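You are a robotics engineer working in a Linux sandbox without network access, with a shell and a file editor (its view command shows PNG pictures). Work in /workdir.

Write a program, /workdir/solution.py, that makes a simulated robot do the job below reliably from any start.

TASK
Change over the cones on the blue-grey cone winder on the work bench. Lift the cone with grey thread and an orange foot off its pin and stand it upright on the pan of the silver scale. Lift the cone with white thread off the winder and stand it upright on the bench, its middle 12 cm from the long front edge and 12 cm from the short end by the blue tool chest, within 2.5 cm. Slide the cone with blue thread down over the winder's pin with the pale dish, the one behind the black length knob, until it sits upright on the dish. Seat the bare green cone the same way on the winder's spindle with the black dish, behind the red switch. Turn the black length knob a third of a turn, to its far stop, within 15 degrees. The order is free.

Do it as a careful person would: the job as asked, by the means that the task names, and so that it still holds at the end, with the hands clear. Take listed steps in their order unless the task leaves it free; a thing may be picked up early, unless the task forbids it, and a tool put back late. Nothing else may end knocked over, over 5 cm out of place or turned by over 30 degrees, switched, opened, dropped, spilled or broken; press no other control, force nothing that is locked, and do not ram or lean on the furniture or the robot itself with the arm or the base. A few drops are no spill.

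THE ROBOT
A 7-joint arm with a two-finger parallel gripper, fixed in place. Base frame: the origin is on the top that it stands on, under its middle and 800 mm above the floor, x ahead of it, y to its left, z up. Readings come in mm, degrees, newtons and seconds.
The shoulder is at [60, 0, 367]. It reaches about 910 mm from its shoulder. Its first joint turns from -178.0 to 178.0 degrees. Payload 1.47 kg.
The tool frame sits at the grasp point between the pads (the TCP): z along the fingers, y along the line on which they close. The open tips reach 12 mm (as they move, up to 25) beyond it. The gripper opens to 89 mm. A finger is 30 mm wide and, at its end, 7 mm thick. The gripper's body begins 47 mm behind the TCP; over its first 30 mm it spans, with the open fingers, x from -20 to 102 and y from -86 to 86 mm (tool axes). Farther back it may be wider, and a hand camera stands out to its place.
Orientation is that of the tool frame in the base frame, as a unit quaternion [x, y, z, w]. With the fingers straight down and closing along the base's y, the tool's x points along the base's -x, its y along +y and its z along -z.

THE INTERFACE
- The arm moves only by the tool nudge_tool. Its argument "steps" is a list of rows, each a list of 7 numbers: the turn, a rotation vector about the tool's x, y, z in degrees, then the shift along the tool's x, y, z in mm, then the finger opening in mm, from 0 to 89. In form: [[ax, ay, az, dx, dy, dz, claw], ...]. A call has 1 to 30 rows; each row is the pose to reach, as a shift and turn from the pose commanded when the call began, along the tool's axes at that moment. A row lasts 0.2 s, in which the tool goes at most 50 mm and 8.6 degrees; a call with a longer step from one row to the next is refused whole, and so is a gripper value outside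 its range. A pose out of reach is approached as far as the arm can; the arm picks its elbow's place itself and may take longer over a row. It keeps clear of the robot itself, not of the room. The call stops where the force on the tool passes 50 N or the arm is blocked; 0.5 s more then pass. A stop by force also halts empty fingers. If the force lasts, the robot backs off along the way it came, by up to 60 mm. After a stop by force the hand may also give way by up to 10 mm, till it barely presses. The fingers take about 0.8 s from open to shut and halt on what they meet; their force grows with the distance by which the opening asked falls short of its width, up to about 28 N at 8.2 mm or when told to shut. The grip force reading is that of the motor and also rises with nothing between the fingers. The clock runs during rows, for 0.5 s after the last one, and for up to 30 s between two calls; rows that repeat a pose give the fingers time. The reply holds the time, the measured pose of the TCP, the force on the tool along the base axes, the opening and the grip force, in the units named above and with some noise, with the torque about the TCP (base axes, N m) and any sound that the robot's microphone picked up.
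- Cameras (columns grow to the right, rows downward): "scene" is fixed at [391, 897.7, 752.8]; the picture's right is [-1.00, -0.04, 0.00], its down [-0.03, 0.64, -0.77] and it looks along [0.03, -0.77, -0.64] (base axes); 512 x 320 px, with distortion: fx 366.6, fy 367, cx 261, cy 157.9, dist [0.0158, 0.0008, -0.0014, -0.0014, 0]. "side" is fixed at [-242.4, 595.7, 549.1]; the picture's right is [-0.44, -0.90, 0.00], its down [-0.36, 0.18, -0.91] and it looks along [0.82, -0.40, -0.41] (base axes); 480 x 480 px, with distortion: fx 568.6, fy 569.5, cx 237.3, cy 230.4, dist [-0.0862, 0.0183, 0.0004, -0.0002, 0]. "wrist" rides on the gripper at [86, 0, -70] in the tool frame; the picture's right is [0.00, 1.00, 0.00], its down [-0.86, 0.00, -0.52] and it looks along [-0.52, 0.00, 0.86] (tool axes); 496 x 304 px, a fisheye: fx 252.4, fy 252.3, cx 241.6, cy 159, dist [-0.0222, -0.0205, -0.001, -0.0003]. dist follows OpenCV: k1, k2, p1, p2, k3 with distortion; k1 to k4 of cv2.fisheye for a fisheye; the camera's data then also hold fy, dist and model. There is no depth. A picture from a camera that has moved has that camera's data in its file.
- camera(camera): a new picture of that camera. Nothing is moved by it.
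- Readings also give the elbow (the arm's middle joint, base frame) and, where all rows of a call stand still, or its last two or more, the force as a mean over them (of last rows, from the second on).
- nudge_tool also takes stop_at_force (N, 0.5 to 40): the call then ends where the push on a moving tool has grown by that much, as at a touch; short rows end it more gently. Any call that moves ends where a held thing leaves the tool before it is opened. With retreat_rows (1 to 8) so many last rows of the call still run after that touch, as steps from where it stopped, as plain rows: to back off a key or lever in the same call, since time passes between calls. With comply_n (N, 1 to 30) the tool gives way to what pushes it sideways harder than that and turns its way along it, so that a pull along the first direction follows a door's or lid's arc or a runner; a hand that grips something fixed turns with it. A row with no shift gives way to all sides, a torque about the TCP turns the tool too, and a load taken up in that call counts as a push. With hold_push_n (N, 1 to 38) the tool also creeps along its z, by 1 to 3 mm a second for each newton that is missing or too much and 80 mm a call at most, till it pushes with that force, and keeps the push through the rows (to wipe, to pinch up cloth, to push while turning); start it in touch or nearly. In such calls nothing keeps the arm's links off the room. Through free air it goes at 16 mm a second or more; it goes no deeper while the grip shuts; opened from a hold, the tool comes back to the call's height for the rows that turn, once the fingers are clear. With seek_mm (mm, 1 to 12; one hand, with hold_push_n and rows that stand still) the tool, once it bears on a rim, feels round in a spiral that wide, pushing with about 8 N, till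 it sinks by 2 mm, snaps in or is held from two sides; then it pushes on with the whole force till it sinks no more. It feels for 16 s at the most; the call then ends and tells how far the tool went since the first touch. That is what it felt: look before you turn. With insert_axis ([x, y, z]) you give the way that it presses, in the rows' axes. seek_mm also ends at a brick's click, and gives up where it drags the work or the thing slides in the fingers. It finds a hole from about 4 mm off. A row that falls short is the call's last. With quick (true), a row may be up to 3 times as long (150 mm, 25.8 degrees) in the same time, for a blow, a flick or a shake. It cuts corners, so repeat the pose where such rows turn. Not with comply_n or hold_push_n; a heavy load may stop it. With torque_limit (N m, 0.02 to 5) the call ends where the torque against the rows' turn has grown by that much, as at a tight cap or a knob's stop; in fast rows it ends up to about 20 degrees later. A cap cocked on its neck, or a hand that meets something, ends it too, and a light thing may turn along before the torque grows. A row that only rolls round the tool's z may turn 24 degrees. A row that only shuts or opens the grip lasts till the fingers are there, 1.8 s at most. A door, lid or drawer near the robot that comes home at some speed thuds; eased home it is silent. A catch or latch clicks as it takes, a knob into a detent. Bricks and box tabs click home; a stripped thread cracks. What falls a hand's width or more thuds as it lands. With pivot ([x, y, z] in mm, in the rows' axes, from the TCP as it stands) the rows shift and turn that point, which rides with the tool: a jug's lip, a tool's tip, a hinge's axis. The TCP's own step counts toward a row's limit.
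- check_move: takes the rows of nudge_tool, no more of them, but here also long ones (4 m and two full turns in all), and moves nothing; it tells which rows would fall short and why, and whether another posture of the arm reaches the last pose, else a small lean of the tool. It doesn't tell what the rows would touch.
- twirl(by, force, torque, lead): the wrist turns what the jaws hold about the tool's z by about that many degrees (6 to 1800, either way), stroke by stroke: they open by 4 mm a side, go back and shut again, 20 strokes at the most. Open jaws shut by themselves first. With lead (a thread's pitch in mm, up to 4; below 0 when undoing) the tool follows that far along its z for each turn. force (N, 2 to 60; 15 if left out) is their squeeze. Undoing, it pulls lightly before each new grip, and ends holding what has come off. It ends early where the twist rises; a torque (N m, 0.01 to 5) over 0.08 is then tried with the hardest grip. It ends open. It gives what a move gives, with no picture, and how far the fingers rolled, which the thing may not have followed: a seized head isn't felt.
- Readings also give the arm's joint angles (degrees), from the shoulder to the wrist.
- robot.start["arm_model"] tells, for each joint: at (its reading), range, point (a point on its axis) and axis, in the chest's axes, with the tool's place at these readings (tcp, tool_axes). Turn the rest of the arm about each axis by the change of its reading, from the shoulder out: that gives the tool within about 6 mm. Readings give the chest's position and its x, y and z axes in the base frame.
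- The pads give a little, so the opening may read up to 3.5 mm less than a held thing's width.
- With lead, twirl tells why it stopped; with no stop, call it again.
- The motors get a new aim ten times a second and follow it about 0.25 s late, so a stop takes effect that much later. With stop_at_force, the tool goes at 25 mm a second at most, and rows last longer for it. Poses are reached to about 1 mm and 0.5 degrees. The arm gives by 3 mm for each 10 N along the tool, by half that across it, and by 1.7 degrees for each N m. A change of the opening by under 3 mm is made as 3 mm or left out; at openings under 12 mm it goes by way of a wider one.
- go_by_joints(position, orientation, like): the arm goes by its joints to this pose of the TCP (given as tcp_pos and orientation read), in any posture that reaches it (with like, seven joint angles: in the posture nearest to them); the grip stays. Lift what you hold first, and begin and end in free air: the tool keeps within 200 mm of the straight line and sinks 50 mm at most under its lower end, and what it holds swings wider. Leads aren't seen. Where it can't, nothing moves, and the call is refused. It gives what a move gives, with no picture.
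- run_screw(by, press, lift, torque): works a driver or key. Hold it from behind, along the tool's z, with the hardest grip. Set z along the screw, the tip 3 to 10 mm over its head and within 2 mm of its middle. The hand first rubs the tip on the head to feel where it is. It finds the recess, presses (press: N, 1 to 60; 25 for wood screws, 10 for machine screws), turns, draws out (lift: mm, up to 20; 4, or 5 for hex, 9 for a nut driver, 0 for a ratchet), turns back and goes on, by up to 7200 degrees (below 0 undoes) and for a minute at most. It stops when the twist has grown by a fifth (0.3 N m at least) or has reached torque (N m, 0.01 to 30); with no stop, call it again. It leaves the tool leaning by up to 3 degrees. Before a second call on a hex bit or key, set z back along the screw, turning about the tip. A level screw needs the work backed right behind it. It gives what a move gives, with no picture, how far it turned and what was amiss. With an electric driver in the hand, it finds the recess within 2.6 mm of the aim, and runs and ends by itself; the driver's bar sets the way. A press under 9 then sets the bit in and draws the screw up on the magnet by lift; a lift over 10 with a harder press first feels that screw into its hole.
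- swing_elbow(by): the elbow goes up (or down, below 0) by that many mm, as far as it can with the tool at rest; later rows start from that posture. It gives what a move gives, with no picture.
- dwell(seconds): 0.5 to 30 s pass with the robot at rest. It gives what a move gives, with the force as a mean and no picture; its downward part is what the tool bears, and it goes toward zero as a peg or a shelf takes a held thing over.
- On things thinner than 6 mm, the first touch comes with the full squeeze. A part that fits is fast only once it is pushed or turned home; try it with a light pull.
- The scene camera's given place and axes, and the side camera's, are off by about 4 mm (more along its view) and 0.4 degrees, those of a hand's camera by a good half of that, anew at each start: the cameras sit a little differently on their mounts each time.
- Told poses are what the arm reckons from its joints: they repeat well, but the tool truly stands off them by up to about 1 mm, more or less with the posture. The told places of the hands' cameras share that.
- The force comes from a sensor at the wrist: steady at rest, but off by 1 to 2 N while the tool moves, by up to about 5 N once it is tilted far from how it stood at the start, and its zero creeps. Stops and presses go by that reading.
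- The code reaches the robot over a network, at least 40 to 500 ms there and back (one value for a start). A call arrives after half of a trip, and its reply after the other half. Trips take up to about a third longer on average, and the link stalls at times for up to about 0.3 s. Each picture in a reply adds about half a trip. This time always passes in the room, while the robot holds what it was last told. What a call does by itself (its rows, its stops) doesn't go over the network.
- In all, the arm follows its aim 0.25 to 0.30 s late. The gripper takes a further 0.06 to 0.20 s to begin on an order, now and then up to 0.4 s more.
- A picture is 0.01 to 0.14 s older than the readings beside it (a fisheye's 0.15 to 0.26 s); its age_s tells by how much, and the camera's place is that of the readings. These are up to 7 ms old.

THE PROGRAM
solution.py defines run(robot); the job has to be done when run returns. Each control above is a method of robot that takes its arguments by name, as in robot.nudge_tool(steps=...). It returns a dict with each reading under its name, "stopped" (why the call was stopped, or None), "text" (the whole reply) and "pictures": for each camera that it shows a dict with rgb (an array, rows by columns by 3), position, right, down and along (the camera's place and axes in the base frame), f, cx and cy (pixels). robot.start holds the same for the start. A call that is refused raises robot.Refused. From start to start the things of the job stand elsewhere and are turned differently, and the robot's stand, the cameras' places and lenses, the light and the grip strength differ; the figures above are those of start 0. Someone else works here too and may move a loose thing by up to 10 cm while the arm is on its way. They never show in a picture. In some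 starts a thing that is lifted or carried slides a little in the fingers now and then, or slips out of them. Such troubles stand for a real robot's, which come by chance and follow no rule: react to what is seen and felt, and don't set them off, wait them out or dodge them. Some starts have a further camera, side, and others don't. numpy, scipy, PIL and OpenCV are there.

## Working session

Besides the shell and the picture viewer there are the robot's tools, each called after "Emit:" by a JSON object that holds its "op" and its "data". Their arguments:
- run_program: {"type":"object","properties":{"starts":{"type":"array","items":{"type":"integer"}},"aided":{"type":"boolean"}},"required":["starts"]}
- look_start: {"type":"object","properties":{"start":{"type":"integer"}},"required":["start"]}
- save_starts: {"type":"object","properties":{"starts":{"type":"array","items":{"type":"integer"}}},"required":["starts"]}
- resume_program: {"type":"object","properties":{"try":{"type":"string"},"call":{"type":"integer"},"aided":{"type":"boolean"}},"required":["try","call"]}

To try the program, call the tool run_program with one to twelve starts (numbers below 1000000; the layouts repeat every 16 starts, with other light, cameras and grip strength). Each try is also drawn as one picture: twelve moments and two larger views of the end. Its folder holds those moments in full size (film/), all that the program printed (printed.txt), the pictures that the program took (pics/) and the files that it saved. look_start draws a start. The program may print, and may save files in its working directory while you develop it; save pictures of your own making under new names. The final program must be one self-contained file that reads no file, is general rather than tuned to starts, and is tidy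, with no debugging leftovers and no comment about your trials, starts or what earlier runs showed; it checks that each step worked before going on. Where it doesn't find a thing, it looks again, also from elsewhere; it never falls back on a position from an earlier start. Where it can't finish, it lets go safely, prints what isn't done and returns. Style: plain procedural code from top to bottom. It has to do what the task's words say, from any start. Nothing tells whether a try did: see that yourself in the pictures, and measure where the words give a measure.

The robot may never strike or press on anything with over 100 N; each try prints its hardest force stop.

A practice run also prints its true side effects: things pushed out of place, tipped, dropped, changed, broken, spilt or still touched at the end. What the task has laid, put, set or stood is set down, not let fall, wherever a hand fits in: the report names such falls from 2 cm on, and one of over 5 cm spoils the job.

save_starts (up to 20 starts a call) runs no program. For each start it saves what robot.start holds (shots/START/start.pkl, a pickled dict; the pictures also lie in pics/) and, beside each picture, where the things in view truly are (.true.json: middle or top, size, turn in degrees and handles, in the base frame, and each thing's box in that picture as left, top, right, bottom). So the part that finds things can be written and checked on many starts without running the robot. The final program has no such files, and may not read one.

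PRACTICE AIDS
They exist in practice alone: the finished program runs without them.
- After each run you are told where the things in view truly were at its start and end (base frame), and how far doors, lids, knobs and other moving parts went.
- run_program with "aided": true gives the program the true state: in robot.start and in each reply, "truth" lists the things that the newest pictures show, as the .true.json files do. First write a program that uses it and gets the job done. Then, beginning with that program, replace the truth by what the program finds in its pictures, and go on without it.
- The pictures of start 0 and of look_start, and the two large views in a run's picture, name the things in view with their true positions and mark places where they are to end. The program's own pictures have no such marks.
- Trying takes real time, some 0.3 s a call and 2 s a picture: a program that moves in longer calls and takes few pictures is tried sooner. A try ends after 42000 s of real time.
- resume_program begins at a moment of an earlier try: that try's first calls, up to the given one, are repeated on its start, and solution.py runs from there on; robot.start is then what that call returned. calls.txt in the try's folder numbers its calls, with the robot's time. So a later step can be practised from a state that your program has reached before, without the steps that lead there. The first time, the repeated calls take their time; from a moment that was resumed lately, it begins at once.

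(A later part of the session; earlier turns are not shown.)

```bash
cd /workdir && ls && cat src/a_head.py && cat src/b_vision.py
```

```text
core0.py
dev.py
ex1.py
ex2.py
ex3.py
lib_dev.py
pics
plan0.py
runs
shots
solution.py
src
start0
t1.py
"""Change over the cones on the cone winder and set its length knob.

Units are mm and degrees, in the robot's base frame. The winder's frame has its
origin on the bench under the spindle, x to the right as seen from the winder's
front, y to its back and z up. A cone's pose is the middle of the underside of
its foot and the unit vector from there to its top.
"""
import cv2
import numpy as np
from scipy.ndimage import gaussian_filter1d, map_coordinates
from scipy.optimize import least_squares, minimize
from scipy.spatial.transform import Rotation

UP = np.array([0.0, 0.0, 1.0])

# The winder, in its own frame.
DECK_Z = 75.0
DECK_X, DECK_Y = (-240.0, 70.0), (-180.0, 62.0)
SPINDLE = (0.0, 0.0, 85.0)
PIN = (-170.0, 0.0, 79.0)
PIN_TOP, SPINDLE_TOP = 186.0, 191.0
GUIDE_POST, GUIDE_Z = (-85.0, 51.0), 360.0
KNOB, SWITCH = (-185.0, -120.0), (25.0, -120.0)
LABEL_HALF = 37.5
KNOB_TRAVEL = 120.0

# The scale, about its middle.
SCALE_HALF = (83.5, 108.5)
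PAN = (0.0, 18.0, 18.0)
TARE_BUTTON = (54.0, -86.0)

# The cones: thread radius and the colours of foot and body.
CONE_HEIGHT, FOOT_RADIUS = 168.0, 47.0
RADIUS = {"grey": 26.0, "white": 21.0, "blue": 30.0, "green": 16.0}
COLOURS = {"grey": ("orange", "plain"), "white": ("green", "plain"),
           "blue": ("green", "blue"), "green": ("green", "green")}

EDGE_DISTANCE, EDGE_TOLERANCE = 120.0, 25.0

state = {}


class Trouble(Exception):
    """A step did not work out."""


# ---------------------------------------------------------------- geometry

def unit(v):
    return np.asarray(v, float) / np.linalg.norm(v)


def rotation(vector):
    return cv2.Rodrigues(np.asarray(vector, float))[0]


def rotation_vector(matrix):
    return Rotation.from_matrix(matrix).as_rotvec()


def spin(degrees):
    return rotation(np.radians(degrees) * UP)


def heading(vector):
    return np.degrees(np.arctan2(vector[1], vector[0]))


def angle_between(a, b):
    return np.degrees(np.arccos(np.clip(unit(a) @ unit(b), -1, 1)))


def turn_onto(a, b):
    """The smallest rotation that takes the unit vector a to b."""
    normal = np.cross(a, b)
    return rotation(normal / (np.linalg.norm(normal) + 1e-12) * np.radians(angle_between(a, b)))


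def across(axis):
    """Two unit vectors square to the axis and to each other."""
    first = unit(np.cross(axis, [0.6, 0.5, 0.62]))
    return first, np.cross(axis, first)


def flat_distance(a, b):
    return float(np.hypot(a[0] - b[0], a[1] - b[1]))


def placed(pose, points):
    """Points of a thing that stands on the bench at pose (x, y, yaw), in the base frame."""
    return np.asarray(points, float) @ spin(pose[2]).T + [pose[0], pose[1], 0.0]


def local(pose, points):
    return (np.asarray(points, float) - [pose[0], pose[1], 0.0]) @ spin(pose[2])


def on_winder(*point):
    return placed(state["winder"], point)


# ---------------------------------------------------------------- pictures

def camera_pose(pic, mount=None):
    """Place and axes of the camera; the hand's camera is corrected for how it sits on its mount."""
    axes = np.array([pic["right"], pic["down"], pic["along"]], float)
    eye = np.array(pic["position"], float)
    if not pic["on_hand"]:
        return eye, axes
    mount = state["mount"] if mount is None else mount
    return eye + mount[:3] @ axes, rotation(np.radians(mount[3:])) @ axes


def project(pic, points, mount=None):
    eye, axes = camera_pose(pic, mount)
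    x, y, z = np.moveaxis((points - eye) @ axes.T, -1, 0)
    k = pic.get("dist", np.zeros(5))
    if pic.get("model") == "fisheye":
        r = np.hypot(x, y) + 1e-9
        t = np.minimum(np.arctan2(r, z), 1.4)
        s = t * (1 + t**2 * (k[0] + t**2 * (k[1] + t**2 * (k[2] + t**2 * k[3])))) / r
        u, v = x * s, y * s
    else:
        depth = np.maximum(z, 0.7 * np.hypot(x, y) + 1e-9)
        x, y = x / depth, y / depth
        r2 = x * x + y * y
        s = 1 + r2 * (k[0] + r2 * (k[1] + r2 * k[4]))
        u = x * s + 2 * k[2] * x * y + k[3] * (r2 + 2 * x * x)
        v = y * s + 2 * k[3] * x * y + k[2] * (r2 + 2 * y * y)
    return np.stack([pic["cx"] + pic["f"] * u, pic["cy"] + pic.get("fy", pic["f"]) * v], -1)


def sample(image, uv, outside=0.0):
    return map_coordinates(image, [uv[..., 1], uv[..., 0]], order=1, cval=outside)


def in_view(pic, uv):
    return sample(pic["open"], uv) > 0.9


def colour_evidence(core, strength):
    """+1 inside a coloured patch, -1 outside, passing through 0 on its very edge."""
    core = cv2.morphologyEx(core.astype(np.float32), cv2.MORPH_OPEN, np.ones((2, 2)), anchor=(0, 0))
    weight = cv2.blur(core, (5, 5))
    level = cv2.blur(core * strength, (5, 5)) / np.maximum(weight, 1e-3)
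    share = np.where(weight > 0.02, strength / np.maximum(level, 5), 0)
    return np.clip(3 * share - 1.5, -1, 1).astype(np.float32)


def prepare(raw, camera):
    """Add to a picture its white-balanced channels and the evidence for each colour."""
    pic = dict(raw, on_hand=camera == "wrist")
    rgb = np.asarray(raw["rgb"], np.float32)
    low, high = rgb.min(2), rgb.max(2)
    pale = (high - low < 0.2 * high) & (low > 70) & (high < 250)
    if pale.sum() > 500:
        cast = np.median(rgb[pale] / rgb[pale].mean(1, keepdims=True), 0)
        rgb = rgb / (cast / np.array([1.03, 1.0, 0.97])).astype(np.float32)
    r, g, b = cv2.split(rgb)
    pic["channels"] = (r, g, b)
    pic["grey"] = (r + g + b) / 3
    pic["green"] = colour_evidence((g > 1.45 * r + 6) & (g > 1.05 * b), np.minimum(g - r, 4 * (g - 0.9 * b)))
    pic["orange"] = colour_evidence((g > 1.6 * b + 10) & (r > 1.28 * g) & (r < 2.6 * g), r - b)
    pic["blue"] = colour_evidence((b > 1.3 * g + 4) & (b > 1.35 * r) & (r > 0.6 * g), b - g)
    pic["red"] = colour_evidence((r > 1.9 * g + 15) & (g < 1.5 * b + 12), r - g)
    coloured = np.maximum.reduce([pic["green"], pic["orange"], pic["blue"]])
    pic["plain"] = -np.maximum(coloured, 0)
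    hidden = np.zeros(r.shape, np.uint8)
    if pic["on_hand"]:
        v, u = np.indices(r.shape)
        fingers = (v > pic["cy"] + 0.08 * pic["f"]) & (high < 60) & (high - low < 14) & (coloured < 0)
        hidden = cv2.morphologyEx(fingers.astype(np.uint8), cv2.MORPH_OPEN, np.ones((7, 7)))
        hidden = cv2.dilate(hidden, np.ones((3, 3)))
        hidden[np.hypot(u - pic["cx"], v - pic["cy"]) > pic["f"]] = 1
    pic["open"] = 1 - hidden.astype(np.float32)
    for name in ("green", "orange", "blue", "plain"):
        pic[name] = pic[name] * pic["open"]
    return pic


def plane_grid(centre, half, step, z):
    x, y = np.meshgrid(*[np.arange(c - half, c + half, step) for c in centre[:2]])
    return np.stack([x, y, np.full(x.shape, float(z))], -1)


def blob_places(pic, image, grid, least, count):
    """The places on a level grid where a picture-sized score peaks."""
    seen = cv2.GaussianBlur(sample(image, project(pic, grid)).astype(np.float32), (0, 0), 1.5)
    peaks = (seen >= cv2.dilate(seen, np.ones((9, 9)))) & (seen > least)
    return grid[peaks][np.argsort(-seen[peaks])[:count]]


def square_outline(centre, half, inset, z, step):
    """Points along the four sides of a rectangle, with their outward normals."""
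    points, normals = [], []
    for i in (0, 1):
        for sign in (-1, 1):
            for t in np.arange(inset - half[1 - i], half[1 - i] - inset + 0.1, step):
                offset = np.zeros(3)
                offset[i], offset[1 - i] = sign * half[i], t
                points.append(offset + [centre[0], centre[1], z])
                normals.append(sign * np.eye(3)[i])
    return np.array(points), np.array(normals)


def edge_offsets(pic, image, points, normals, reach, least):
    """How far along each normal the picture steps from light to dark; nan where it does not."""
    steps = np.linspace(-reach, reach, 41)
    uv = project(pic, points[:, None] + steps[:, None] * normals[:, None])
    drop = -gaussian_filter1d(sample(image, uv), 1.5, axis=1, order=1, mode="nearest")
    weight = np.maximum(drop - 0.6 * drop.max(1, keepdims=True), 0)
    weight *= np.abs(np.arange(41) - drop.argmax(1)[:, None]) < 8
    offsets = weight @ steps / (weight.sum(1) + 1e-9)
    good = in_view(pic, uv).all(1) & (np.maximum(drop, 0).sum(1) > least) & (np.abs(offsets) < 0.8 * reach)
    return np.where(good, offsets, np.nan)


# ---------------------------------------------------------------- winder, scale and bench

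def winder_pattern():
    """Sample points on the front of the winder's deck and the colours that they have."""
    x, y = [a.ravel() for a in np.meshgrid(np.arange(-232.0, 66, 6), np.arange(-172.0, -66, 6))]
    points = np.stack([x, y, np.full(x.shape, DECK_Z)], -1)
    colours = np.tile([125.0, 150.0, 160.0], (len(x), 1))
    for (cx, cy), colour in ((KNOB, (20, 20, 20)), (SWITCH, (200, 30, 35))):
        colours[np.maximum(np.abs(x - cx), np.abs(y - cy)) < LABEL_HALF] = 220
        knob = np.hypot(x - cx, y - cy) < 14
        colours[knob] = colour
        points[knob, 2] = 87
    return points, colours


def winder_match(pic, poses):
    points, colours = winder_pattern()
    uv = project(pic, np.array([placed(pose, points) for pose in poses]))
    seen = np.stack([sample(channel, uv) for channel in pic["channels"]], -1)
    mix = np.array([[0.33, 0.33, 0.33], [1.5, -0.75, -0.75]]).T
    seen, colours = seen @ mix, colours @ mix
    shown = in_view(pic, uv)[..., None]
    count = shown.sum(1, keepdims=True) + 1e-6
    seen = (seen - (seen * shown).sum(1, keepdims=True) / count) * shown
    colours = colours - colours.mean(0)
    return (seen * colours).sum((1, 2)) / np.sqrt((seen**2).sum((1, 2)) * (colours**2).sum() + 1e-6)


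def spot_winder(pics):
    """The winder's pose from its red switch and the two labels, or None."""
    best, best_pose = 0.55, None
    for pic in pics:
        for red in blob_places(pic, np.maximum(pic["red"], 0), plane_grid((0, 0), 1100, 5, 88), 0.25, 6):
            poses = [(*(red - spin(yaw) @ [*SWITCH, 0])[:2], yaw) for yaw in range(-180, 180, 3)]
            start = np.array(poses[np.argmax(winder_match(pic, poses))])
            fit = minimize(lambda pose: -winder_match(pic, [pose])[0], start, method="Nelder-Mead",
                           options={"initial_simplex": start + np.vstack([np.zeros(3), np.diag([5, 5, 2])]),
                                    "maxfev": 60})
            if -fit.fun > best:
                best, best_pose = -fit.fun, fit.x
    return best_pose


def measure_winder(pics):
    """Fit the winder's pose and the hand camera's seat on its mount to the edges of the labels."""
    outlines = [square_outline(centre, (LABEL_HALF, LABEL_HALF), 5, DECK_Z, 3) for centre in (KNOB, SWITCH)]
    points, normals = [np.vstack(part) for part in zip(*outlines)]
    spread = np.array([2.5, 2.5, 2.5, 0.25, 0.25, 0.25])
    for reach in (9.0, 5.0, 4.0):
        pose, found = state["winder"], []
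        for pic in pics:
            p, n = placed(pose, points), normals @ spin(pose[2]).T
            offsets = edge_offsets(pic, pic["channels"][0], p, n, reach, 35)
            good = np.isfinite(offsets)
            if good.sum() > 40:
                uv = project(pic, p + np.nan_to_num(offsets)[:, None] * n)
                along = project(pic, p + np.cross(UP, n)) - project(pic, p)
                square = along[:, ::-1] * [1, -1] / np.linalg.norm(along, axis=1, keepdims=True)
                found.append((pic, points[good], normals[good], uv[good], square[good]))
        if not found:
            return False

        def misses(x):
            shifts = x[10:].reshape(-1, 3)
            pixels = [((project(pic, placed(x[:3], p + x[9] * n) + shift, x[3:9]) - uv) * square).sum(1)
                      for (pic, p, n, uv, square), shift in zip(found, shifts)]
            pixels = np.concatenate(pixels)
            return np.r_[pixels / (1 + (pixels / 0.7)**2)**0.45, x[3:9] / spread, x[9:] / 0.6]

        fit = least_squares(misses, np.r_[pose, state["mount"], np.zeros(1 + 3 * len(found))], max_nfev=15)
        state["winder"], state["mount"] = fit.x[:3], fit.x[3:9]
    return np.mean(np.abs(fit.fun) < 0.4) > 0.6


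def scale_match(pic, poses):
    """How much of the scale's outline shows as an edge at each pose."""
    points, normals = square_outline((0, 0), SCALE_HALF, 18, PAN[2], 9)
    offsets = np.array([-3.0, 0.0, 3.0])[:, None, None] * normals + points
    uv = project(pic, np.array([placed(pose, offsets) for pose in poses]))
    inner, middle, outer = np.moveaxis(sample(pic["grey"], uv), 1, 0)
    contrast = np.maximum(np.abs(inner - outer), np.maximum(inner, outer) - middle)
    return (np.tanh(contrast / 25) * in_view(pic, uv).all(1)).mean(1)


def find_scale(pic):
    """The scale's pose from its dark tare button, its outline and its display, or None."""
    spots = cv2.morphologyEx(pic["grey"], cv2.MORPH_BLACKHAT, np.ones((17, 17))) * pic["open"]
    grid = plane_grid(pic["position"], 600, 3, PAN[2])
    display = np.array([(x, y, PAN[2]) for x in range(-24, 25, 4) for y in range(-92, -75, 4)], float)
    pan = np.array([(x, y, PAN[2]) for x in range(-70, 71, 14) for y in (-65, -55, -45, 60, 70, 80)], float)
    best, best_pose = 0.6, None
    for spot in blob_places(pic, spots, grid, 35, 60):
        poses = [(*(spot - spin(yaw) @ [*TARE_BUTTON, 0])[:2], yaw) for yaw in range(-180, 180, 2)]
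        scores = scale_match(pic, poses)
        if scores.max() < 0.5:
            continue
        start = np.array(poses[np.argmax(scores)])
        fit = minimize(lambda pose: -scale_match(pic, [pose])[0], start, method="Nelder-Mead",
                       options={"initial_simplex": start + np.vstack([np.zeros(3), np.diag([2, 2, 1])]),
                                "maxfev": 60})
        digits, metal = [sample(spots, project(pic, placed(fit.x, part))) for part in (display, pan)]
        if -fit.fun > best and np.percentile(digits, 90) > 25 and np.median(metal) < 12:
            best, best_pose = -fit.fun, fit.x
    return best_pose


def find_bench_edge(pic, outward, span):
    """The bench's edge that faces the given way from the winder, as (normal, distance), or None."""
    distances = np.arange(200.0, 900.0, 2.0)
    best = (0.0, None, None)
    for yaw in np.arange(-12, 12.1, 1.0):
        normal = spin(state["winder"][2] + yaw) @ outward
        line = on_winder(0, 0, 0) + np.linspace(*span, 40)[:, None] * np.cross(UP, normal)
        uv = project(pic, line + distances[:, None, None] * normal)
        grey = np.where(in_view(pic, uv), sample(pic["grey"], uv), np.nan)
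        step = np.nan_to_num((grey[:-4] - grey[4:]) / (grey[:-4] + 1))
        bench = np.nan_to_num(grey[:-4]) > 0.55 * np.percentile(pic["grey"], 90)
        support = (np.clip(step, 0, 0.5) * bench).mean(1)
        strong = np.flatnonzero(support > 0.25)
        if len(strong):
            i = strong[0] + np.argmax(support[strong[0]:strong[0] + 6])
            if support[i] > best[0]:
                best = (support[i], line + distances[i + 2] * normal, normal)
    _, points, normal = best
    if points is None:
        return None
    offsets = edge_offsets(pic, pic["grey"], points, np.tile(normal, (len(points), 1)), 10.0, 40)
    good = np.isfinite(offsets)
    if good.sum() < 15:
        return None
    edge = (points + offsets[:, None] * normal)[good, :2].astype(np.float32)
    dx, dy, x, y = cv2.fitLine(edge, cv2.DIST_L1, 0, 0.01, 0.01).ravel()
    fitted = np.array([-dy, dx, 0.0]) * np.sign(np.array([-dy, dx, 0.0]) @ normal)
    return fitted, fitted @ [x, y, 0.0]


# ---------------------------------------------------------------- cones

FOOT_RINGS = [(0, 46.5), (3, 46.5), (27, 31), (30, 19)]


def cone_sections(kind):
    """The cone as convex pieces: rings (height, radius) and the colour of each piece."""
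    foot, body = COLOURS[kind]
    r = RADIUS[kind]
    heights = (28, 55, 82, 109, 136)
    if kind == "green":
        rings = [(h, 19.8 - 0.042 * h) for h in heights] + [(148, 13.6), (158, 13.2)]
    else:
        rings = [(h, r) for h in heights] + [(149, 0.86 * r), (158, 14.5)]
    pieces = [(FOOT_RINGS, foot)] + [(rings[i:i + 2], body) for i in range(4)]
    return pieces + [(rings[4:], body), ([(158, 13.2), (CONE_HEIGHT, 12.8)], foot)]


def cone_outlines(pic, kind, foot, axis):
    """The pieces' points in the picture with their colours, the farthest piece first."""
    angles = np.arange(28)[:, None] * np.pi / 14
    first, second = across(axis)
    circle = np.cos(angles) * first + np.sin(angles) * second
    eye_height = (camera_pose(pic)[0] - foot) @ axis
    pieces = sorted(cone_sections(kind), key=lambda piece: min(eye_height - piece[0][0][0],
                                                               piece[0][-1][0] - eye_height))
    if eye_height > CONE_HEIGHT:
        pieces.append(([(CONE_HEIGHT, 11.5)], None))
    rings = np.array([ring for piece, _ in pieces for ring in piece])
    uv = project(pic, foot + rings[:, :1, None] * axis + rings[:, 1:, None] * circle)
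    parts = np.split(uv, np.cumsum([len(piece) for piece, _ in pieces])[:-1])
    return [(part.reshape(-1, 2), colour) for part, (_, colour) in zip(parts, pieces)]


def cone_window(pic, kind, foot, axis):
    """The part of the picture round a cone, resampled to a handy size."""
    uv = np.vstack([part for part, _ in cone_outlines(pic, kind, foot, axis)])
    margin = 8 + 0.15 * np.ptp(uv, axis=0).max()
    low = np.maximum(uv.min(0) - margin, -30)
    high = np.minimum(uv.max(0) + margin, np.array(pic["grey"].shape[::-1]) + 30)
    if (high - low).min() < 10:
        return None
    zoom = min(3.0, 330 / np.sqrt(np.prod(high - low)))
    warp = np.c_[zoom * np.eye(2), -zoom * low]
    size = tuple(int(n) for n in (high - low) * zoom)
    maps = {name: cv2.warpAffine(pic[name], warp, size) for name in {*COLOURS[kind], "open"}}
    return pic, low, zoom, maps


def cone_score(window, kind, foot, axis, count=False):
    """The colour evidence under a drawn cone, in pixels; or how many coloured pixels of it are in view."""
    pic, low, zoom, maps = window
    names = [None, *dict.fromkeys(COLOURS[kind])]
    drawn = np.zeros(maps["open"].shape, np.uint8)
    for uv, colour in cone_outlines(pic, kind, foot, axis):
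        hull = cv2.convexHull(np.round((uv - low) * zoom * 16).astype(np.int32))
        cv2.fillConvexPoly(drawn, hull, names.index(colour), shift=4)
    if count:
        return sum(maps["open"][drawn == i].sum() for i, name in enumerate(names) if i and name != "plain") / zoom**2
    return sum(maps[name][drawn == i].sum() for i, name in enumerate(names) if i) / zoom**2


def fit_cone(pics, kind, foot, axis, shifts, turns=()):
    """Shift and turn a cone, along and about the given directions, till it covers its colours.

    Returns its foot, its axis and how well it matches, from -1 to 1.
    """
    moves = np.array([[*(3 * np.array(s)), 0, 0, 0] for s in shifts] + [[0, 0, 0, *(0.03 * np.array(t))] for t in turns])
    windows = []
    for size in (2.0, 0.6):
        windows = [w for w in (cone_window(pic, kind, foot, axis) for pic in pics) if w]

        def moved(x):
            step = x @ moves
            return foot + step[:3], rotation(step[3:]) @ axis

        fit = minimize(lambda x: -sum(cone_score(w, kind, *moved(x)) for w in windows), np.zeros(len(moves)),
                       method="Nelder-Mead",
                       options={"initial_simplex": np.vstack([np.zeros(len(moves)), size * np.eye(len(moves))]),
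                                "xatol": 0.06 * size, "fatol": 1e9, "maxfev": 50 * len(moves)})
        foot, axis = moved(fit.x)
    area = sum(cone_score(w, kind, foot, axis, count=True) for w in windows)
    return foot, axis, -fit.fun / (area + 40)
```

```bash
cd /workdir && cat core0.py && cat plan0.py && cat ex3.py
```

```text
import numpy as np, cv2, pickle
from scipy.spatial.transform import Rotation as Rot
np.set_printoptions(precision=1,suppress=True,linewidth=200)
S={}
def tool_axes(yaw,pitch):
    y,p=np.radians([yaw,pitch])
    z=np.array([np.cos(y)*np.cos(p),np.sin(y)*np.cos(p),-np.sin(p)]); s=np.array([-np.sin(y),np.cos(y),0])
    return np.column_stack([np.cross(s,z),s,z])
def rotm(v):
    return cv2.Rodrigues(np.asarray(v,float))[0]
def rotv(M):
    return Rot.from_matrix(M).as_rotvec()
def arm_pose(q):
    m=S['arm']; R=np.eye(3); t=np.array(S['chest'],float); pts=[];axes=[]
    for i in range(7):
        a=np.array(m['axis'][i]);a/=np.linalg.norm(a);p=np.array(m['point'][i])
        pts.append(R@p+t);axes.append(R@a)
        Ri=rotm(a*np.radians(q[i]-m['at'][i])); t=t+R@(p-Ri@p); R=R@Ri
    return R@m['tcp']+t,R@np.array(m['tool_axes']).T,np.array(pts),np.array(axes)
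def solve_arm(p,R,q0,iters=60):
    q=np.array(q0,float); lo,hi=np.array(S['arm']['range']).T
    for it in range(iters):
        t,M,pts,ax=arm_pose(q)
        e=np.r_[p-t,300*rotv(R@M.T)]
        J=np.vstack([np.cross(ax,t-pts).T,300*ax.T])
        Ji=J.T@np.linalg.inv(J@J.T+(4+0.05*e@e)*np.eye(6))
        pull=np.zeros(7); pull[2]=-0.3*np.radians(q[2])
        pull+=np.radians(np.maximum(lo+20-q,0)-np.maximum(q-hi+20,0))*.5
        if it>iters-12: pull*=0
        d=Ji@e+(np.eye(7)-Ji@J)@pull
        q=np.clip(q+np.degrees(d)*min(1,.4/max(abs(d).max(),1e-9)),lo+2,hi-2)
    return q,np.linalg.norm(e)
def seed(p,R):
    w=p-247*R[:,2]; az=np.degrees(np.arctan2(w[1],w[0]-60)); yaw=np.degrees(np.arctan2(-R[0,1],R[1,1]))
    return [az,0,0,90,0,70,np.clip(az-yaw-180,-165,165)]
def note(r):
    S['r']=r; S['p']=np.array(r['tcp_pos']); S['R']=Rot.from_quat(r['orientation']).as_matrix(); return r
def move(robot,path,claw=None,mm=30,deg=6,hold=0,**kw):
    if claw is not None: S['claw']=claw
    poses=[];p0,R0=S['p'],S['R']
    for p,R in path:
        p=np.array(p,float);v=rotv(R0.T@R)
        n=max(1,int(np.ceil(max(np.linalg.norm(p-p0)/mm,np.degrees(np.linalg.norm(v))/deg))))
        poses+=[(p0+(p-p0)*k/n,R0@rotm(v*k/n)) for k in range(1,n+1)]
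        p0,R0=p,R
    poses+=[(p0,R0)]*hold
    for i in range(0,len(poses),30):
        rows=[[*np.degrees(rotv(S['R'].T@R)),*(S['R'].T@(p-S['p'])),S['claw']] for p,R in poses[i:i+30]]
        r=note(robot.nudge_tool(steps=[[round(float(x),3) for x in row] for row in rows],**kw))
        print('move',np.array(p0),'->',S['p'],'rot err %.1f'%np.degrees(np.linalg.norm(rotv(S['R'].T@R0))),'F',r['force'],'w',r['gripper_width'],r['finger_force'],'q',r['joint angles'],'t',r['time_s'],r['stopped'])
        if r['stopped']: break
    return r
def grip(robot,w):
    return move(robot,[(S['p'],S['R'])],claw=w)
def jump(robot,p,R):
    q,e=solve_arm(np.array(p,float),R,seed(np.array(p,float),R))
    r=note(robot.go_by_joints(position=[float(x) for x in p],orientation=[float(x) for x in Rot.from_matrix(R).as_quat()],like=[float(x) for x in q]))
    print('jump',np.array(p),S['p'],q,'%.1f'%e,r['joint angles'],r['time_s'],r['stopped']); return r
def snap(robot,cam='wrist',tag=''):
    r=robot.camera(camera=cam); S.setdefault('shots',[]).append((tag,cam,r['pictures'][cam],S['r']['tcp_pos'],S['r']['orientation'],r.get('truth')))
    pickle.dump(S['shots'],open('shots.pkl','wb'))
    return r['pictures'][cam]
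def begin(robot):
    S.clear(); S['arm']=robot.start.get('arm_model'); S['chest']=robot.start['chest position']; S['claw']=89; note(robot.start)
UP=np.array([0,0,1.])
def hand_boxes(w):
    tip=np.sqrt(55**2-(w/2-9)**2)-30; h=w/2
    b=[(-21,21,-52,52,-75,-47),(-28,28,-54,54,-115,-75),(-38,38,-56,56,-185,-115),(-44,44,-44,44,-290,-185),
       (-58,-30,-18,18,-123,-84),(70,105,-14,14,-101,-66),(30,75,-6,6,-133,-90)]
    for x,y0,y1,z0,z1 in [(15,h,h+7,tip-40,tip),(8,h,h+12,tip-46,tip-6),(9,h,h+27,tip-66,tip-44),(9,h,h+42,tip-105,tip-62)]:
        b+=[(-x,x,y0,y1,z0,z1),(-x,x,-y1,-y0,z0,z1)]
    b=np.array(b,float); return (b[:,::2]+b[:,1::2])/2,(b[:,1::2]-b[:,::2])/2
def hand_gap(p,R,w,balls,body_only=False):
    c,h=hand_boxes(w)
    if body_only: c,h=c[:7],h[:7]
    d=np.abs(((balls[:,:3]-p)@R)[:,None]-c)-h
    return (np.linalg.norm(np.maximum(d,0),axis=2)+np.minimum(d.max(2),0)-balls[:,3:]).min()
def rod(a,b,r,step=5):
    a,b=np.array(a,float),np.array(b,float); t=np.linspace(0,1,int(np.linalg.norm(b-a)/step)+2)[:,None]
    return np.c_[a+t*(b-a),np.full(len(t),r)]
RAD={'grey':26,'white':21.5,'blue':29,'green':16}
def cone_balls(kind,foot,axis=UP):
    r=RAD[kind]; a=np.arange(12)*np.pi/6; e=np.cross(axis,[1,.3,.1]);e/=np.linalg.norm(e);f=np.cross(axis,e)
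    ring=lambda R,h,s: np.c_[foot+h*axis+R*(np.cos(a)[:,None]*e+np.sin(a)[:,None]*f),np.full(12,s)]
    return np.vstack([rod(foot+30*axis,foot+(160-r)*axis,r,10),ring(9,164,5),ring(37,9,10)])
def W(x,y,z): return S['org']+S['RW']@[x,y,z]
def winder_balls():
    top=[[*W(x,y,65),11] for x in range(-230,61,20) for y in range(-170,61,20)]
    return np.vstack([top,rod(W(-85,51,75),W(-85,51,360),3),rod(W(-85,51,360),W(-170,0,360),3),rod(W(-170,0,75),W(-170,0,183),3),
      rod(W(0,0,85),W(0,0,182),10),[[*W(-85,44,203),12],[*W(-185,-120,86),22],[*W(25,-120,86),22]]])
def others(kind):
    return np.vstack([winder_balls()]+[cone_balls(k,*v) for k,v in S['cones'].items() if k!=kind])
def arm_gap(p,R,balls):
    q,e=solve_arm(p,R,seed(p,R),30); pts=arm_pose(q)[2]
    if e>1 or q[3]<45 or q[5]<18 or q[6]<-166: return -99
    links=np.vstack([rod(pts[3],pts[5],50,30),rod(pts[5],pts[6],52,30)])
    return (np.linalg.norm(balls[:,None,:3]-links[:,:3],axis=2)-balls[:,3:]-links[:,3]).min()
def best_yaw(kind,foot,axis,pitch,heights,yaws,w,want):
    balls=others(kind); own=cone_balls(kind,foot,axis); out=[]
    for h in heights:
      for y in yaws:
        R=tool_axes(y,pitch); p=foot+h*axis; back=-R[:,2] if pitch>80 else -tool_axes(y,0)[:,2]
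        g=min(hand_gap(p+s*back,R,w,balls) for s in (0,15,30,50,80))
        out.append((min(g,25)-.08*abs(y-want)-.05*abs(h-heights[0]),g,y,h,hand_gap(p,R,w,own,True)))
    for sc,g,y,h,o in sorted(out,reverse=True):
        a=arm_gap(foot+h*axis,tool_axes(y,pitch),balls)
        if a>5: print(kind,'yaw',y,'h',h,'gap %.1f own %.1f arm %.1f'%(g,o,a)); return y,h
_print=print
def print(*a):
    with open('log.txt','a') as f: _print(*a,file=f)
def say(*a):
    print(*a); _print(*a)
class Lost(Exception): pass
_move=move
def move(robot,*a,**k):
    r=_move(robot,*a,**k)
    if S.get('held') and r['gripper_width']<15:
        say('LOST',S['held'],'tcp',S['RW'].T@(S['p']-S['org']),'t',r['time_s'],'held since',S['t0']); raise Lost()
    return r
def things(r):
    T=r.get('truth') or []; return T['things'] if isinstance(T,dict) else T
def update(r):
    for t in things(r):
        if t['name'].endswith(' cone'):
            c=np.array(t['centre'])
            k={'wound bobbin cone':'grey','empty cone':'green'}.get(t['name'])
            if k is None:
                known=[k for k in('white','blue') if k in S['mid']]
                both=[np.array(u['centre']) for u in things(r) if u['name']=='thread cone']
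                if len(known)<2: k='white' if c[2]>120 else 'blue'
                else:
                    a=S.get('job') if S.get('job') in known else 'white'; b='blue' if a=='white' else 'white'
                    k=b if np.linalg.norm(S['mid'][b]-c)<min(105,*[np.linalg.norm(S['mid'][b]-u)+.1 for u in both]) and (len(both)>1 or np.linalg.norm(S['mid'][b]-c)<20) else a
            if k in S['mid'] and k!=S.get('held') and k!=S.get('last') and np.linalg.norm(S['mid'][k]-c)>4: say('MOVED',k,S['RW'].T@(S['mid'][k]-S['org']),S['RW'].T@(c-S['org']),t['tilt'],'t',S['r']['time_s'])
            S['mid'][k]=c; S['cones'][k]=(c-[0,0,84],UP); S['tilt'][k]=t['tilt']
            if k==S.get('held'):
                rel=S['R'].T@(c-S['p']); print('   held',k,'rel',rel,'tilt',t['tilt'])
                if np.linalg.norm(rel-S['rel'])>5: say('SLID',k,S['R']@(rel-S['rel']),'tilt',t['tilt'],S['shots'][-1][0],'dt %.1f'%(S['r']['time_s']-S['t0']))
                S['rel']=rel
def see(robot,tag,cam='wrist'):
    snap(robot,cam,tag); update({'truth':S['shots'][-1][5]})
def pick(robot,kind,pitch,heights,yaws,want):
    w=min(89,2*RAD[kind]+(14 if kind=='white' else 26)); S['job']=kind
    for tries in range(3):
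        foot=S['cones'][kind][0]; y,h=best_yaw(kind,foot,UP,pitch,heights,yaws,w,want)
        R=tool_axes(y,pitch); p=foot+h*UP; pre=p+(80*UP if pitch>80 else -85*tool_axes(y,0)[:,2]+15*UP)
        z=max(330,pre[2])
        if pitch<80:
            move(robot,[([*S['p'][:2],z],S['R']),([*(foot-100*tool_axes(y,0)[:,2])[:2],foot[2]+230],tool_axes(y,65))],claw=w); see(robot,'hover '+kind)
            if np.linalg.norm(S['cones'][kind][0]-foot)>3: continue
            move(robot,[(pre,R)])
        else: move(robot,[([*S['p'][:2],z],S['R']),([*pre[:2],z],R),(pre,R)],claw=w)
        see(robot,'pre '+kind)
        if np.linalg.norm(S['cones'][kind][0]-foot)<3: break
    S['last']=None
    move(robot,[(p,R)],mm=10,stop_at_force=8); see(robot,'at '+kind)
    grip(robot,0); S['held']=kind; S['t0']=S['r']['time_s']; S['rel']=S['R'].T@(S['mid'][kind]-S['p'])
    move(robot,[(p+15*UP,R)],mm=8); see(robot,'lift0 '+kind)
    return y,h,p,R
def put(robot,kind,p,R,back):
    move(robot,[(p+30*UP,R)],mm=15); see(robot,'above '+kind)
    move(robot,[(p-6*UP,R)],mm=2,stop_at_force=4); print('  touch at %.1f'%(S['p'][2]-p[2]))
    S['held']=None;S['last']=kind; grip(robot,min(89,2*RAD[kind]+20))
    move(robot,[(S['p']+back,R)],mm=15); see(robot,'put '+kind)
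def do_grey(robot):
    y,h,p,R=pick(robot,'grey',90,[128],range(-75,0,10),-20)
    move(robot,[(p+140*UP,R)],mm=15); see(robot,'lift grey')
    q=W(194.5,-276.5,18+h); move(robot,[([*q[:2],S['p'][2]],R)])
    put(robot,'grey',q,R,90*UP)
def do_green(robot):
    y,h,p,R=pick(robot,'green',90,[128],range(-75,20,10),-20)
    R2=tool_axes(-20,90); q=W(0,0,85+h)
    move(robot,[([*p[:2],350],R),([*q[:2],350],R2)]); see(robot,'over spindle')
    put(robot,'green',q,R2,90*UP)
    move(robot,[([*S['p'][:2],340],S['R']),(W(0,-170,340),S['R'])])
def do_white(robot):
    y,h,p,R=pick(robot,'white',35,[90,80,100],range(-45,20 if S['mid']['white'][2]<120 else -10,5),-20)
    b=-tool_axes(y,0)[:,2]
    if np.linalg.norm((p-W(-170,0,0))[:2])<20:
        Rt=tool_axes(y,25)
        move(robot,[(p+80*UP,R),(p+115*UP+25*b,Rt),(p+125*UP+40*b,Rt),(p+125*UP+100*b,Rt)],mm=6,stop_at_force=10)
    else:
        move(robot,[(p+45*UP+S['RW']@[20,-35,0],R),(p+100*UP+100*b,R)],mm=8,stop_at_force=10)
    see(robot,'lift white')
    g=W(-214.5,-415,0); y,_=best_yaw('white',g,UP,35,[h],range(-45,60,5),63,0); R=tool_axes(y,35)
    move(robot,[([*S['p'][:2],290],S['R']),([*g[:2],290],R)]); see(robot,'over goal')
    put(robot,'white',g+h*UP,R,-70*tool_axes(y,0)[:,2]+10*UP)
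def do_knob(robot):
    k=W(-185,-120,111); rad=k[:2]-[60,0]; D=np.linalg.norm(rad); rad=rad/D
    lean=max(0,(D-710)/247); L=rotm(np.array([rad[1],-rad[0],0])*lean); print('lean',np.degrees(lean))
    R=L@tool_axes(-45,90); k=W(-185,-120,96)-20*R[:,2]
    move(robot,[([*S['p'][:2],330],S['R']),(k-110*R[:,2]+S['RW']@[40,-40,110],R),(k-70*R[:,2],R)],claw=30); see(robot,'knob')
    move(robot,[(k,R)],mm=10,stop_at_force=8); grip(robot,0); see(robot,'knob held'); w=S['r']['gripper_width']
    grip(robot,w+3.5); F=[]
    for a in (40,80,110,145):
        r=move(robot,[(k,R@rotm([0,0,np.radians(a)]))],deg=4,torque_limit=.3); F.append(round(float(np.linalg.norm(r['force']))))
    say('knob w',w,r['gripper_width'],'F',F,'turn %.0f'%np.degrees(np.linalg.norm(rotv(R.T@S['R']))))
    grip(robot,30); move(robot,[(k-70*R[:,2],S['R'])]); see(robot,'knob done')
    move(robot,[(k-110*R[:,2]+S['RW']@[40,-40,110],R)])
def do_blue(robot):
    y,h,p,R=pick(robot,'blue',28,[90,100],range(-45,60,5),0)
    y=-20;R2=tool_axes(y,28);Rt=tool_axes(y,18);b=-tool_axes(y,0)[:,2];q=W(-170,0,79+h)
    move(robot,[([*p[:2],290],R),(q+125*UP+100*b,Rt)]); see(robot,'before pin')
    move(robot,[(q+125*UP+40*b,Rt),(q+115*UP+25*b,Rt),(q+80*UP,R2)],mm=6,stop_at_force=10); see(robot,'on pin')
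    put(robot,'blue',q,R2,80*b+10*UP); see(robot,'end','scene')
def run(robot):
    begin(robot); S['mid']={};S['cones']={};S['tilt']={}
    sp=np.array([t for t in things(robot.start) if t['name']=='winder spindle seat'][0]['top']);sp[2]=0
    S['org']=sp;S['RW']=np.array([[-1,1,0],[-1,-1,0],[0,0,2**.5]])/2**.5
    update(robot.start)
    move(robot,[([*S['p'][:2],450],S['R'])])
    jump(robot,W(-30,-400,380),tool_axes(15,90)); see(robot,'over1')
    move(robot,[(W(170,-300,380),tool_axes(-15,90))]); see(robot,'over2')
    move(robot,[(W(-60,-190,340),tool_axes(-40,90))]); see(robot,'over3')
    for kind,f in [('grey',do_grey),('green',do_green),('white',do_white),('knob',do_knob),('blue',do_blue)]:
        for n in range(2):
            try: f(robot); break
            except Lost:
                S['held']=None; S['last']=kind; note(robot.dwell(seconds=3)); see(robot,'lost'); see(robot,'lost','scene')
                say('   now',S['RW'].T@(S['mid'][kind]-S['org']),'tilt',S['tilt'][kind])
                if S['tilt'][kind]>8: return
                move(robot,[(S['p']-60*S['R'][:,2],S['R'])])
```

```bash
cd /workdir && cat dev.py t1.py lib_dev.py; nproc; free -g
```

```text
import glob,time,sys,lib_dev as L
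from lib_dev import np,cv2,RW,spindle,shot,run_shots,load,montage
for f in sorted(glob.glob('/workdir/src/[a-e]_*.py')): exec(compile(open(f).read(),f,'exec'))
np.set_printoptions(precision=1,suppress=True,linewidth=200)
RUNS=[f'005_start{s}' for s in (1,2,3,6,7,9,14,15)]
def stn(d): return int(d.split('start')[1])
def wp(d,tag,n=-1): return prepare(shot(d,tag,n)[2],'wrist')
state['mount']=np.zeros(6)
TRUE={s:np.array([*(np.array([665.0,63.6])+o),-135]) for s,o in {0:(0,0),1:(-35.4,35.4),4:(0,70.7),9:(-70.7,0)}.items()}
def truew(s):
    sp=spindle(s); return min(TRUE.values(),key=lambda t:np.linalg.norm(t[:2]-sp[:2]))
exec(open('dev.py').read())
for d in RUNS:
    s=stn(d); state['mount']=np.zeros(6); t=time.time()
    st=[prepare(p,c) for c,p in load(s)['pictures'].items()]
    w0=[spot_winder([p]) for p in st]
    pics=[wp(d,k) for k in ('over1','over2','over3')]
    state['winder']=spot_winder(pics[2:]); c=state['winder']-truew(s)
    ok=measure_winder(pics); a=state['winder']-truew(s); m1=state['mount']
    ok2=measure_winder(pics+[wp(d,'knob'),wp(d,'knob done')])
    print(s,[None if w is None else w-truew(s) for w in w0],c,'|',ok,a,m1*[1,1,1,10,10,10],'|',ok2,state['winder']-truew(s),state['mount']*[1,1,1,10,10,10],'%.1f'%(time.time()-t))
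    t=time.time(); sc=find_scale(pics[1]); t1=time.time()
    e1=find_bench_edge(pics[0],np.array([0,-1.,0]),(-320,50)); e2=find_bench_edge(pics[0],np.array([-1.,0,0]),(200,520))
    o=np.r_[truew(s)[:2],0]
    print('    scale',None if sc is None else (local(truew(s),[*sc[:2],0]),round(sc[2],1)),[e and (round(heading(e[0]),1),round(e[1]-e[0]@o,1)) for e in(e1,e2)],'%.1f %.1f'%(t1-t,time.time()-t1))
import json,pickle,numpy as np,cv2,glob,os
def load(s): return pickle.load(open(f'/workdir/shots/{s}/start.pkl','rb'))
def truth(s):
    out={}
    for f in glob.glob(f'/workdir/shots/{s}/pics/*.true.json'):
        for t in json.load(open(f))['things']:
            k=(t['name'],tuple(t.get('centre',t.get('top',[]))))
            out[k]=t
    return list(out.values())
def project(p,P):
    P=np.atleast_2d(np.asarray(P,float))-p['position']
    x,y,z=P@p['right'],P@p['down'],P@p['along']
    d=p['dist']
    if p['model']=='fisheye':
        r=np.hypot(x,y); th=np.arctan2(r,z); t2=th*th
        s=th*(1+t2*(d[0]+t2*(d[1]+t2*(d[2]+t2*d[3]))))/np.maximum(r,1e-9)
        a,b=x*s,y*s
    else:
        x,y=x/z,y/z; r2=x*x+y*y; k=1+r2*(d[0]+r2*(d[1]+r2*d[4]))
        a=x*k+2*d[2]*x*y+d[3]*(r2+2*x*x); b=y*k+d[2]*(r2+2*y*y)+2*d[3]*x*y
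    return np.stack([p['cx']+p['f']*a,p['cy']+p['fy']*b],-1)
def ray(p,uv):
    uv=np.atleast_2d(np.asarray(uv,float))
    K=np.array([[p['f'],0,p['cx']],[0,p['fy'],p['cy']],[0,0,1]])
    if p['model']=='fisheye':
        a=(uv[:,0]-p['cx'])/p['f']; b=(uv[:,1]-p['cy'])/p['fy']; rd=np.hypot(a,b); th=rd.copy(); d=p['dist']
        for _ in range(20):
            t2=th*th; th=rd/(1+t2*(d[0]+t2*(d[1]+t2*(d[2]+t2*d[3]))))
        s=np.sin(th)/np.maximum(rd,1e-9); v=np.stack([a*s,b*s,np.cos(th)],-1)
    else:
        n=cv2.undistortPoints(uv[:,None],K,np.array(p['dist']))[:,0]; v=np.c_[n,np.ones(len(n))]
    v=v@np.array([p['right'],p['down'],p['along']])
    return v/np.linalg.norm(v,axis=1,keepdims=True)
RW=np.array([[-1,1,0],[-1,-1,0],[0,0,2**.5]])/2**.5   # columns: winder X,Y,Z
def spindle(s):
    for t in truth(s%16):
        if t['name']=='winder spindle seat': return np.array(t['top'][:2]+[0.])
def tri(obs):
    A=np.zeros((3,3));b=np.zeros(3)
    for o,d in obs:
        M=np.eye(3)-np.outer(d,d);A+=M;b+=M@o
    x=np.linalg.solve(A,b)
    return x,[round(float(np.linalg.norm(np.cross(x-o,d))),1) for o,d in obs]
def shots(run): return pickle.load(open(glob.glob(f'/workdir/runs/{run}_*/shots.pkl')[0],'rb'))
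def montage(ims,cols,path,k=1,labels=None):
    ims=[cv2.resize(i,None,fx=k,fy=k,interpolation=cv2.INTER_CUBIC if k>1 else cv2.INTER_AREA) if k!=1 else i.copy() for i in ims]
    h=max(i.shape[0] for i in ims);w=max(i.shape[1] for i in ims);rows=-(-len(ims)//cols)
    m=np.zeros((rows*h,cols*w,3),np.uint8)
    for n,i in enumerate(ims):
        if i.ndim==2: i=np.dstack([i]*3)
        y,x=n//cols*h,n%cols*w; m[y:y+i.shape[0],x:x+i.shape[1]]=i
        if labels: cv2.putText(m,str(labels[n]),(x+4,y+14),0,.5,(255,0,255),1,cv2.LINE_AA)
    cv2.imwrite(path,m[...,::-1])
def ortho(p,org,ex,ey,xr,yr,res=1.):
    xs=np.arange(xr[0],xr[1],res);ys=np.arange(yr[1],yr[0],-res)
    X,Y=np.meshgrid(xs,ys);P=org+X[...,None]*np.array(ex)+Y[...,None]*np.array(ey)
    uv=project(p,P.reshape(-1,3)).reshape(*X.shape,2).astype(np.float32)
    return cv2.remap(p['rgb'],uv[...,0],uv[...,1],cv2.INTER_CUBIC)
def grid(im,xr,yr,res,step=10):
    im=im.copy()
    for x in range(int(np.ceil(xr[0]/step))*step,xr[1],step):
        for y in range(int(np.ceil(yr[0]/step))*step,yr[1],step):
            cv2.circle(im,(int(round((x-xr[0])/res)),int(round((yr[1]-y)/res))),1,(255,0,0) if x%(5*step)==0 or y%(5*step)==0 else (0,255,255),-1)
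    return im
def side_view(p,c,xr,zr,res):
    d=np.array(c,float)-p['position'];d[2]=0;d/=np.linalg.norm(d)
    return grid(ortho(p,np.array([c[0],c[1],0.]),[d[1],-d[0],0],[0,0,1],xr,zr,res),xr,zr,res)
def run_shots(d): return pickle.load(open(f'/workdir/runs/{d}/shots.pkl','rb'))
def shot(d,tag,n=-1): return [x for x in run_shots(d) if x[0]==tag][n]
2
               total        used        free      shared  buff/cache   available
Mem:               3           0           3           0           0           3
Swap:              0           0           0
```

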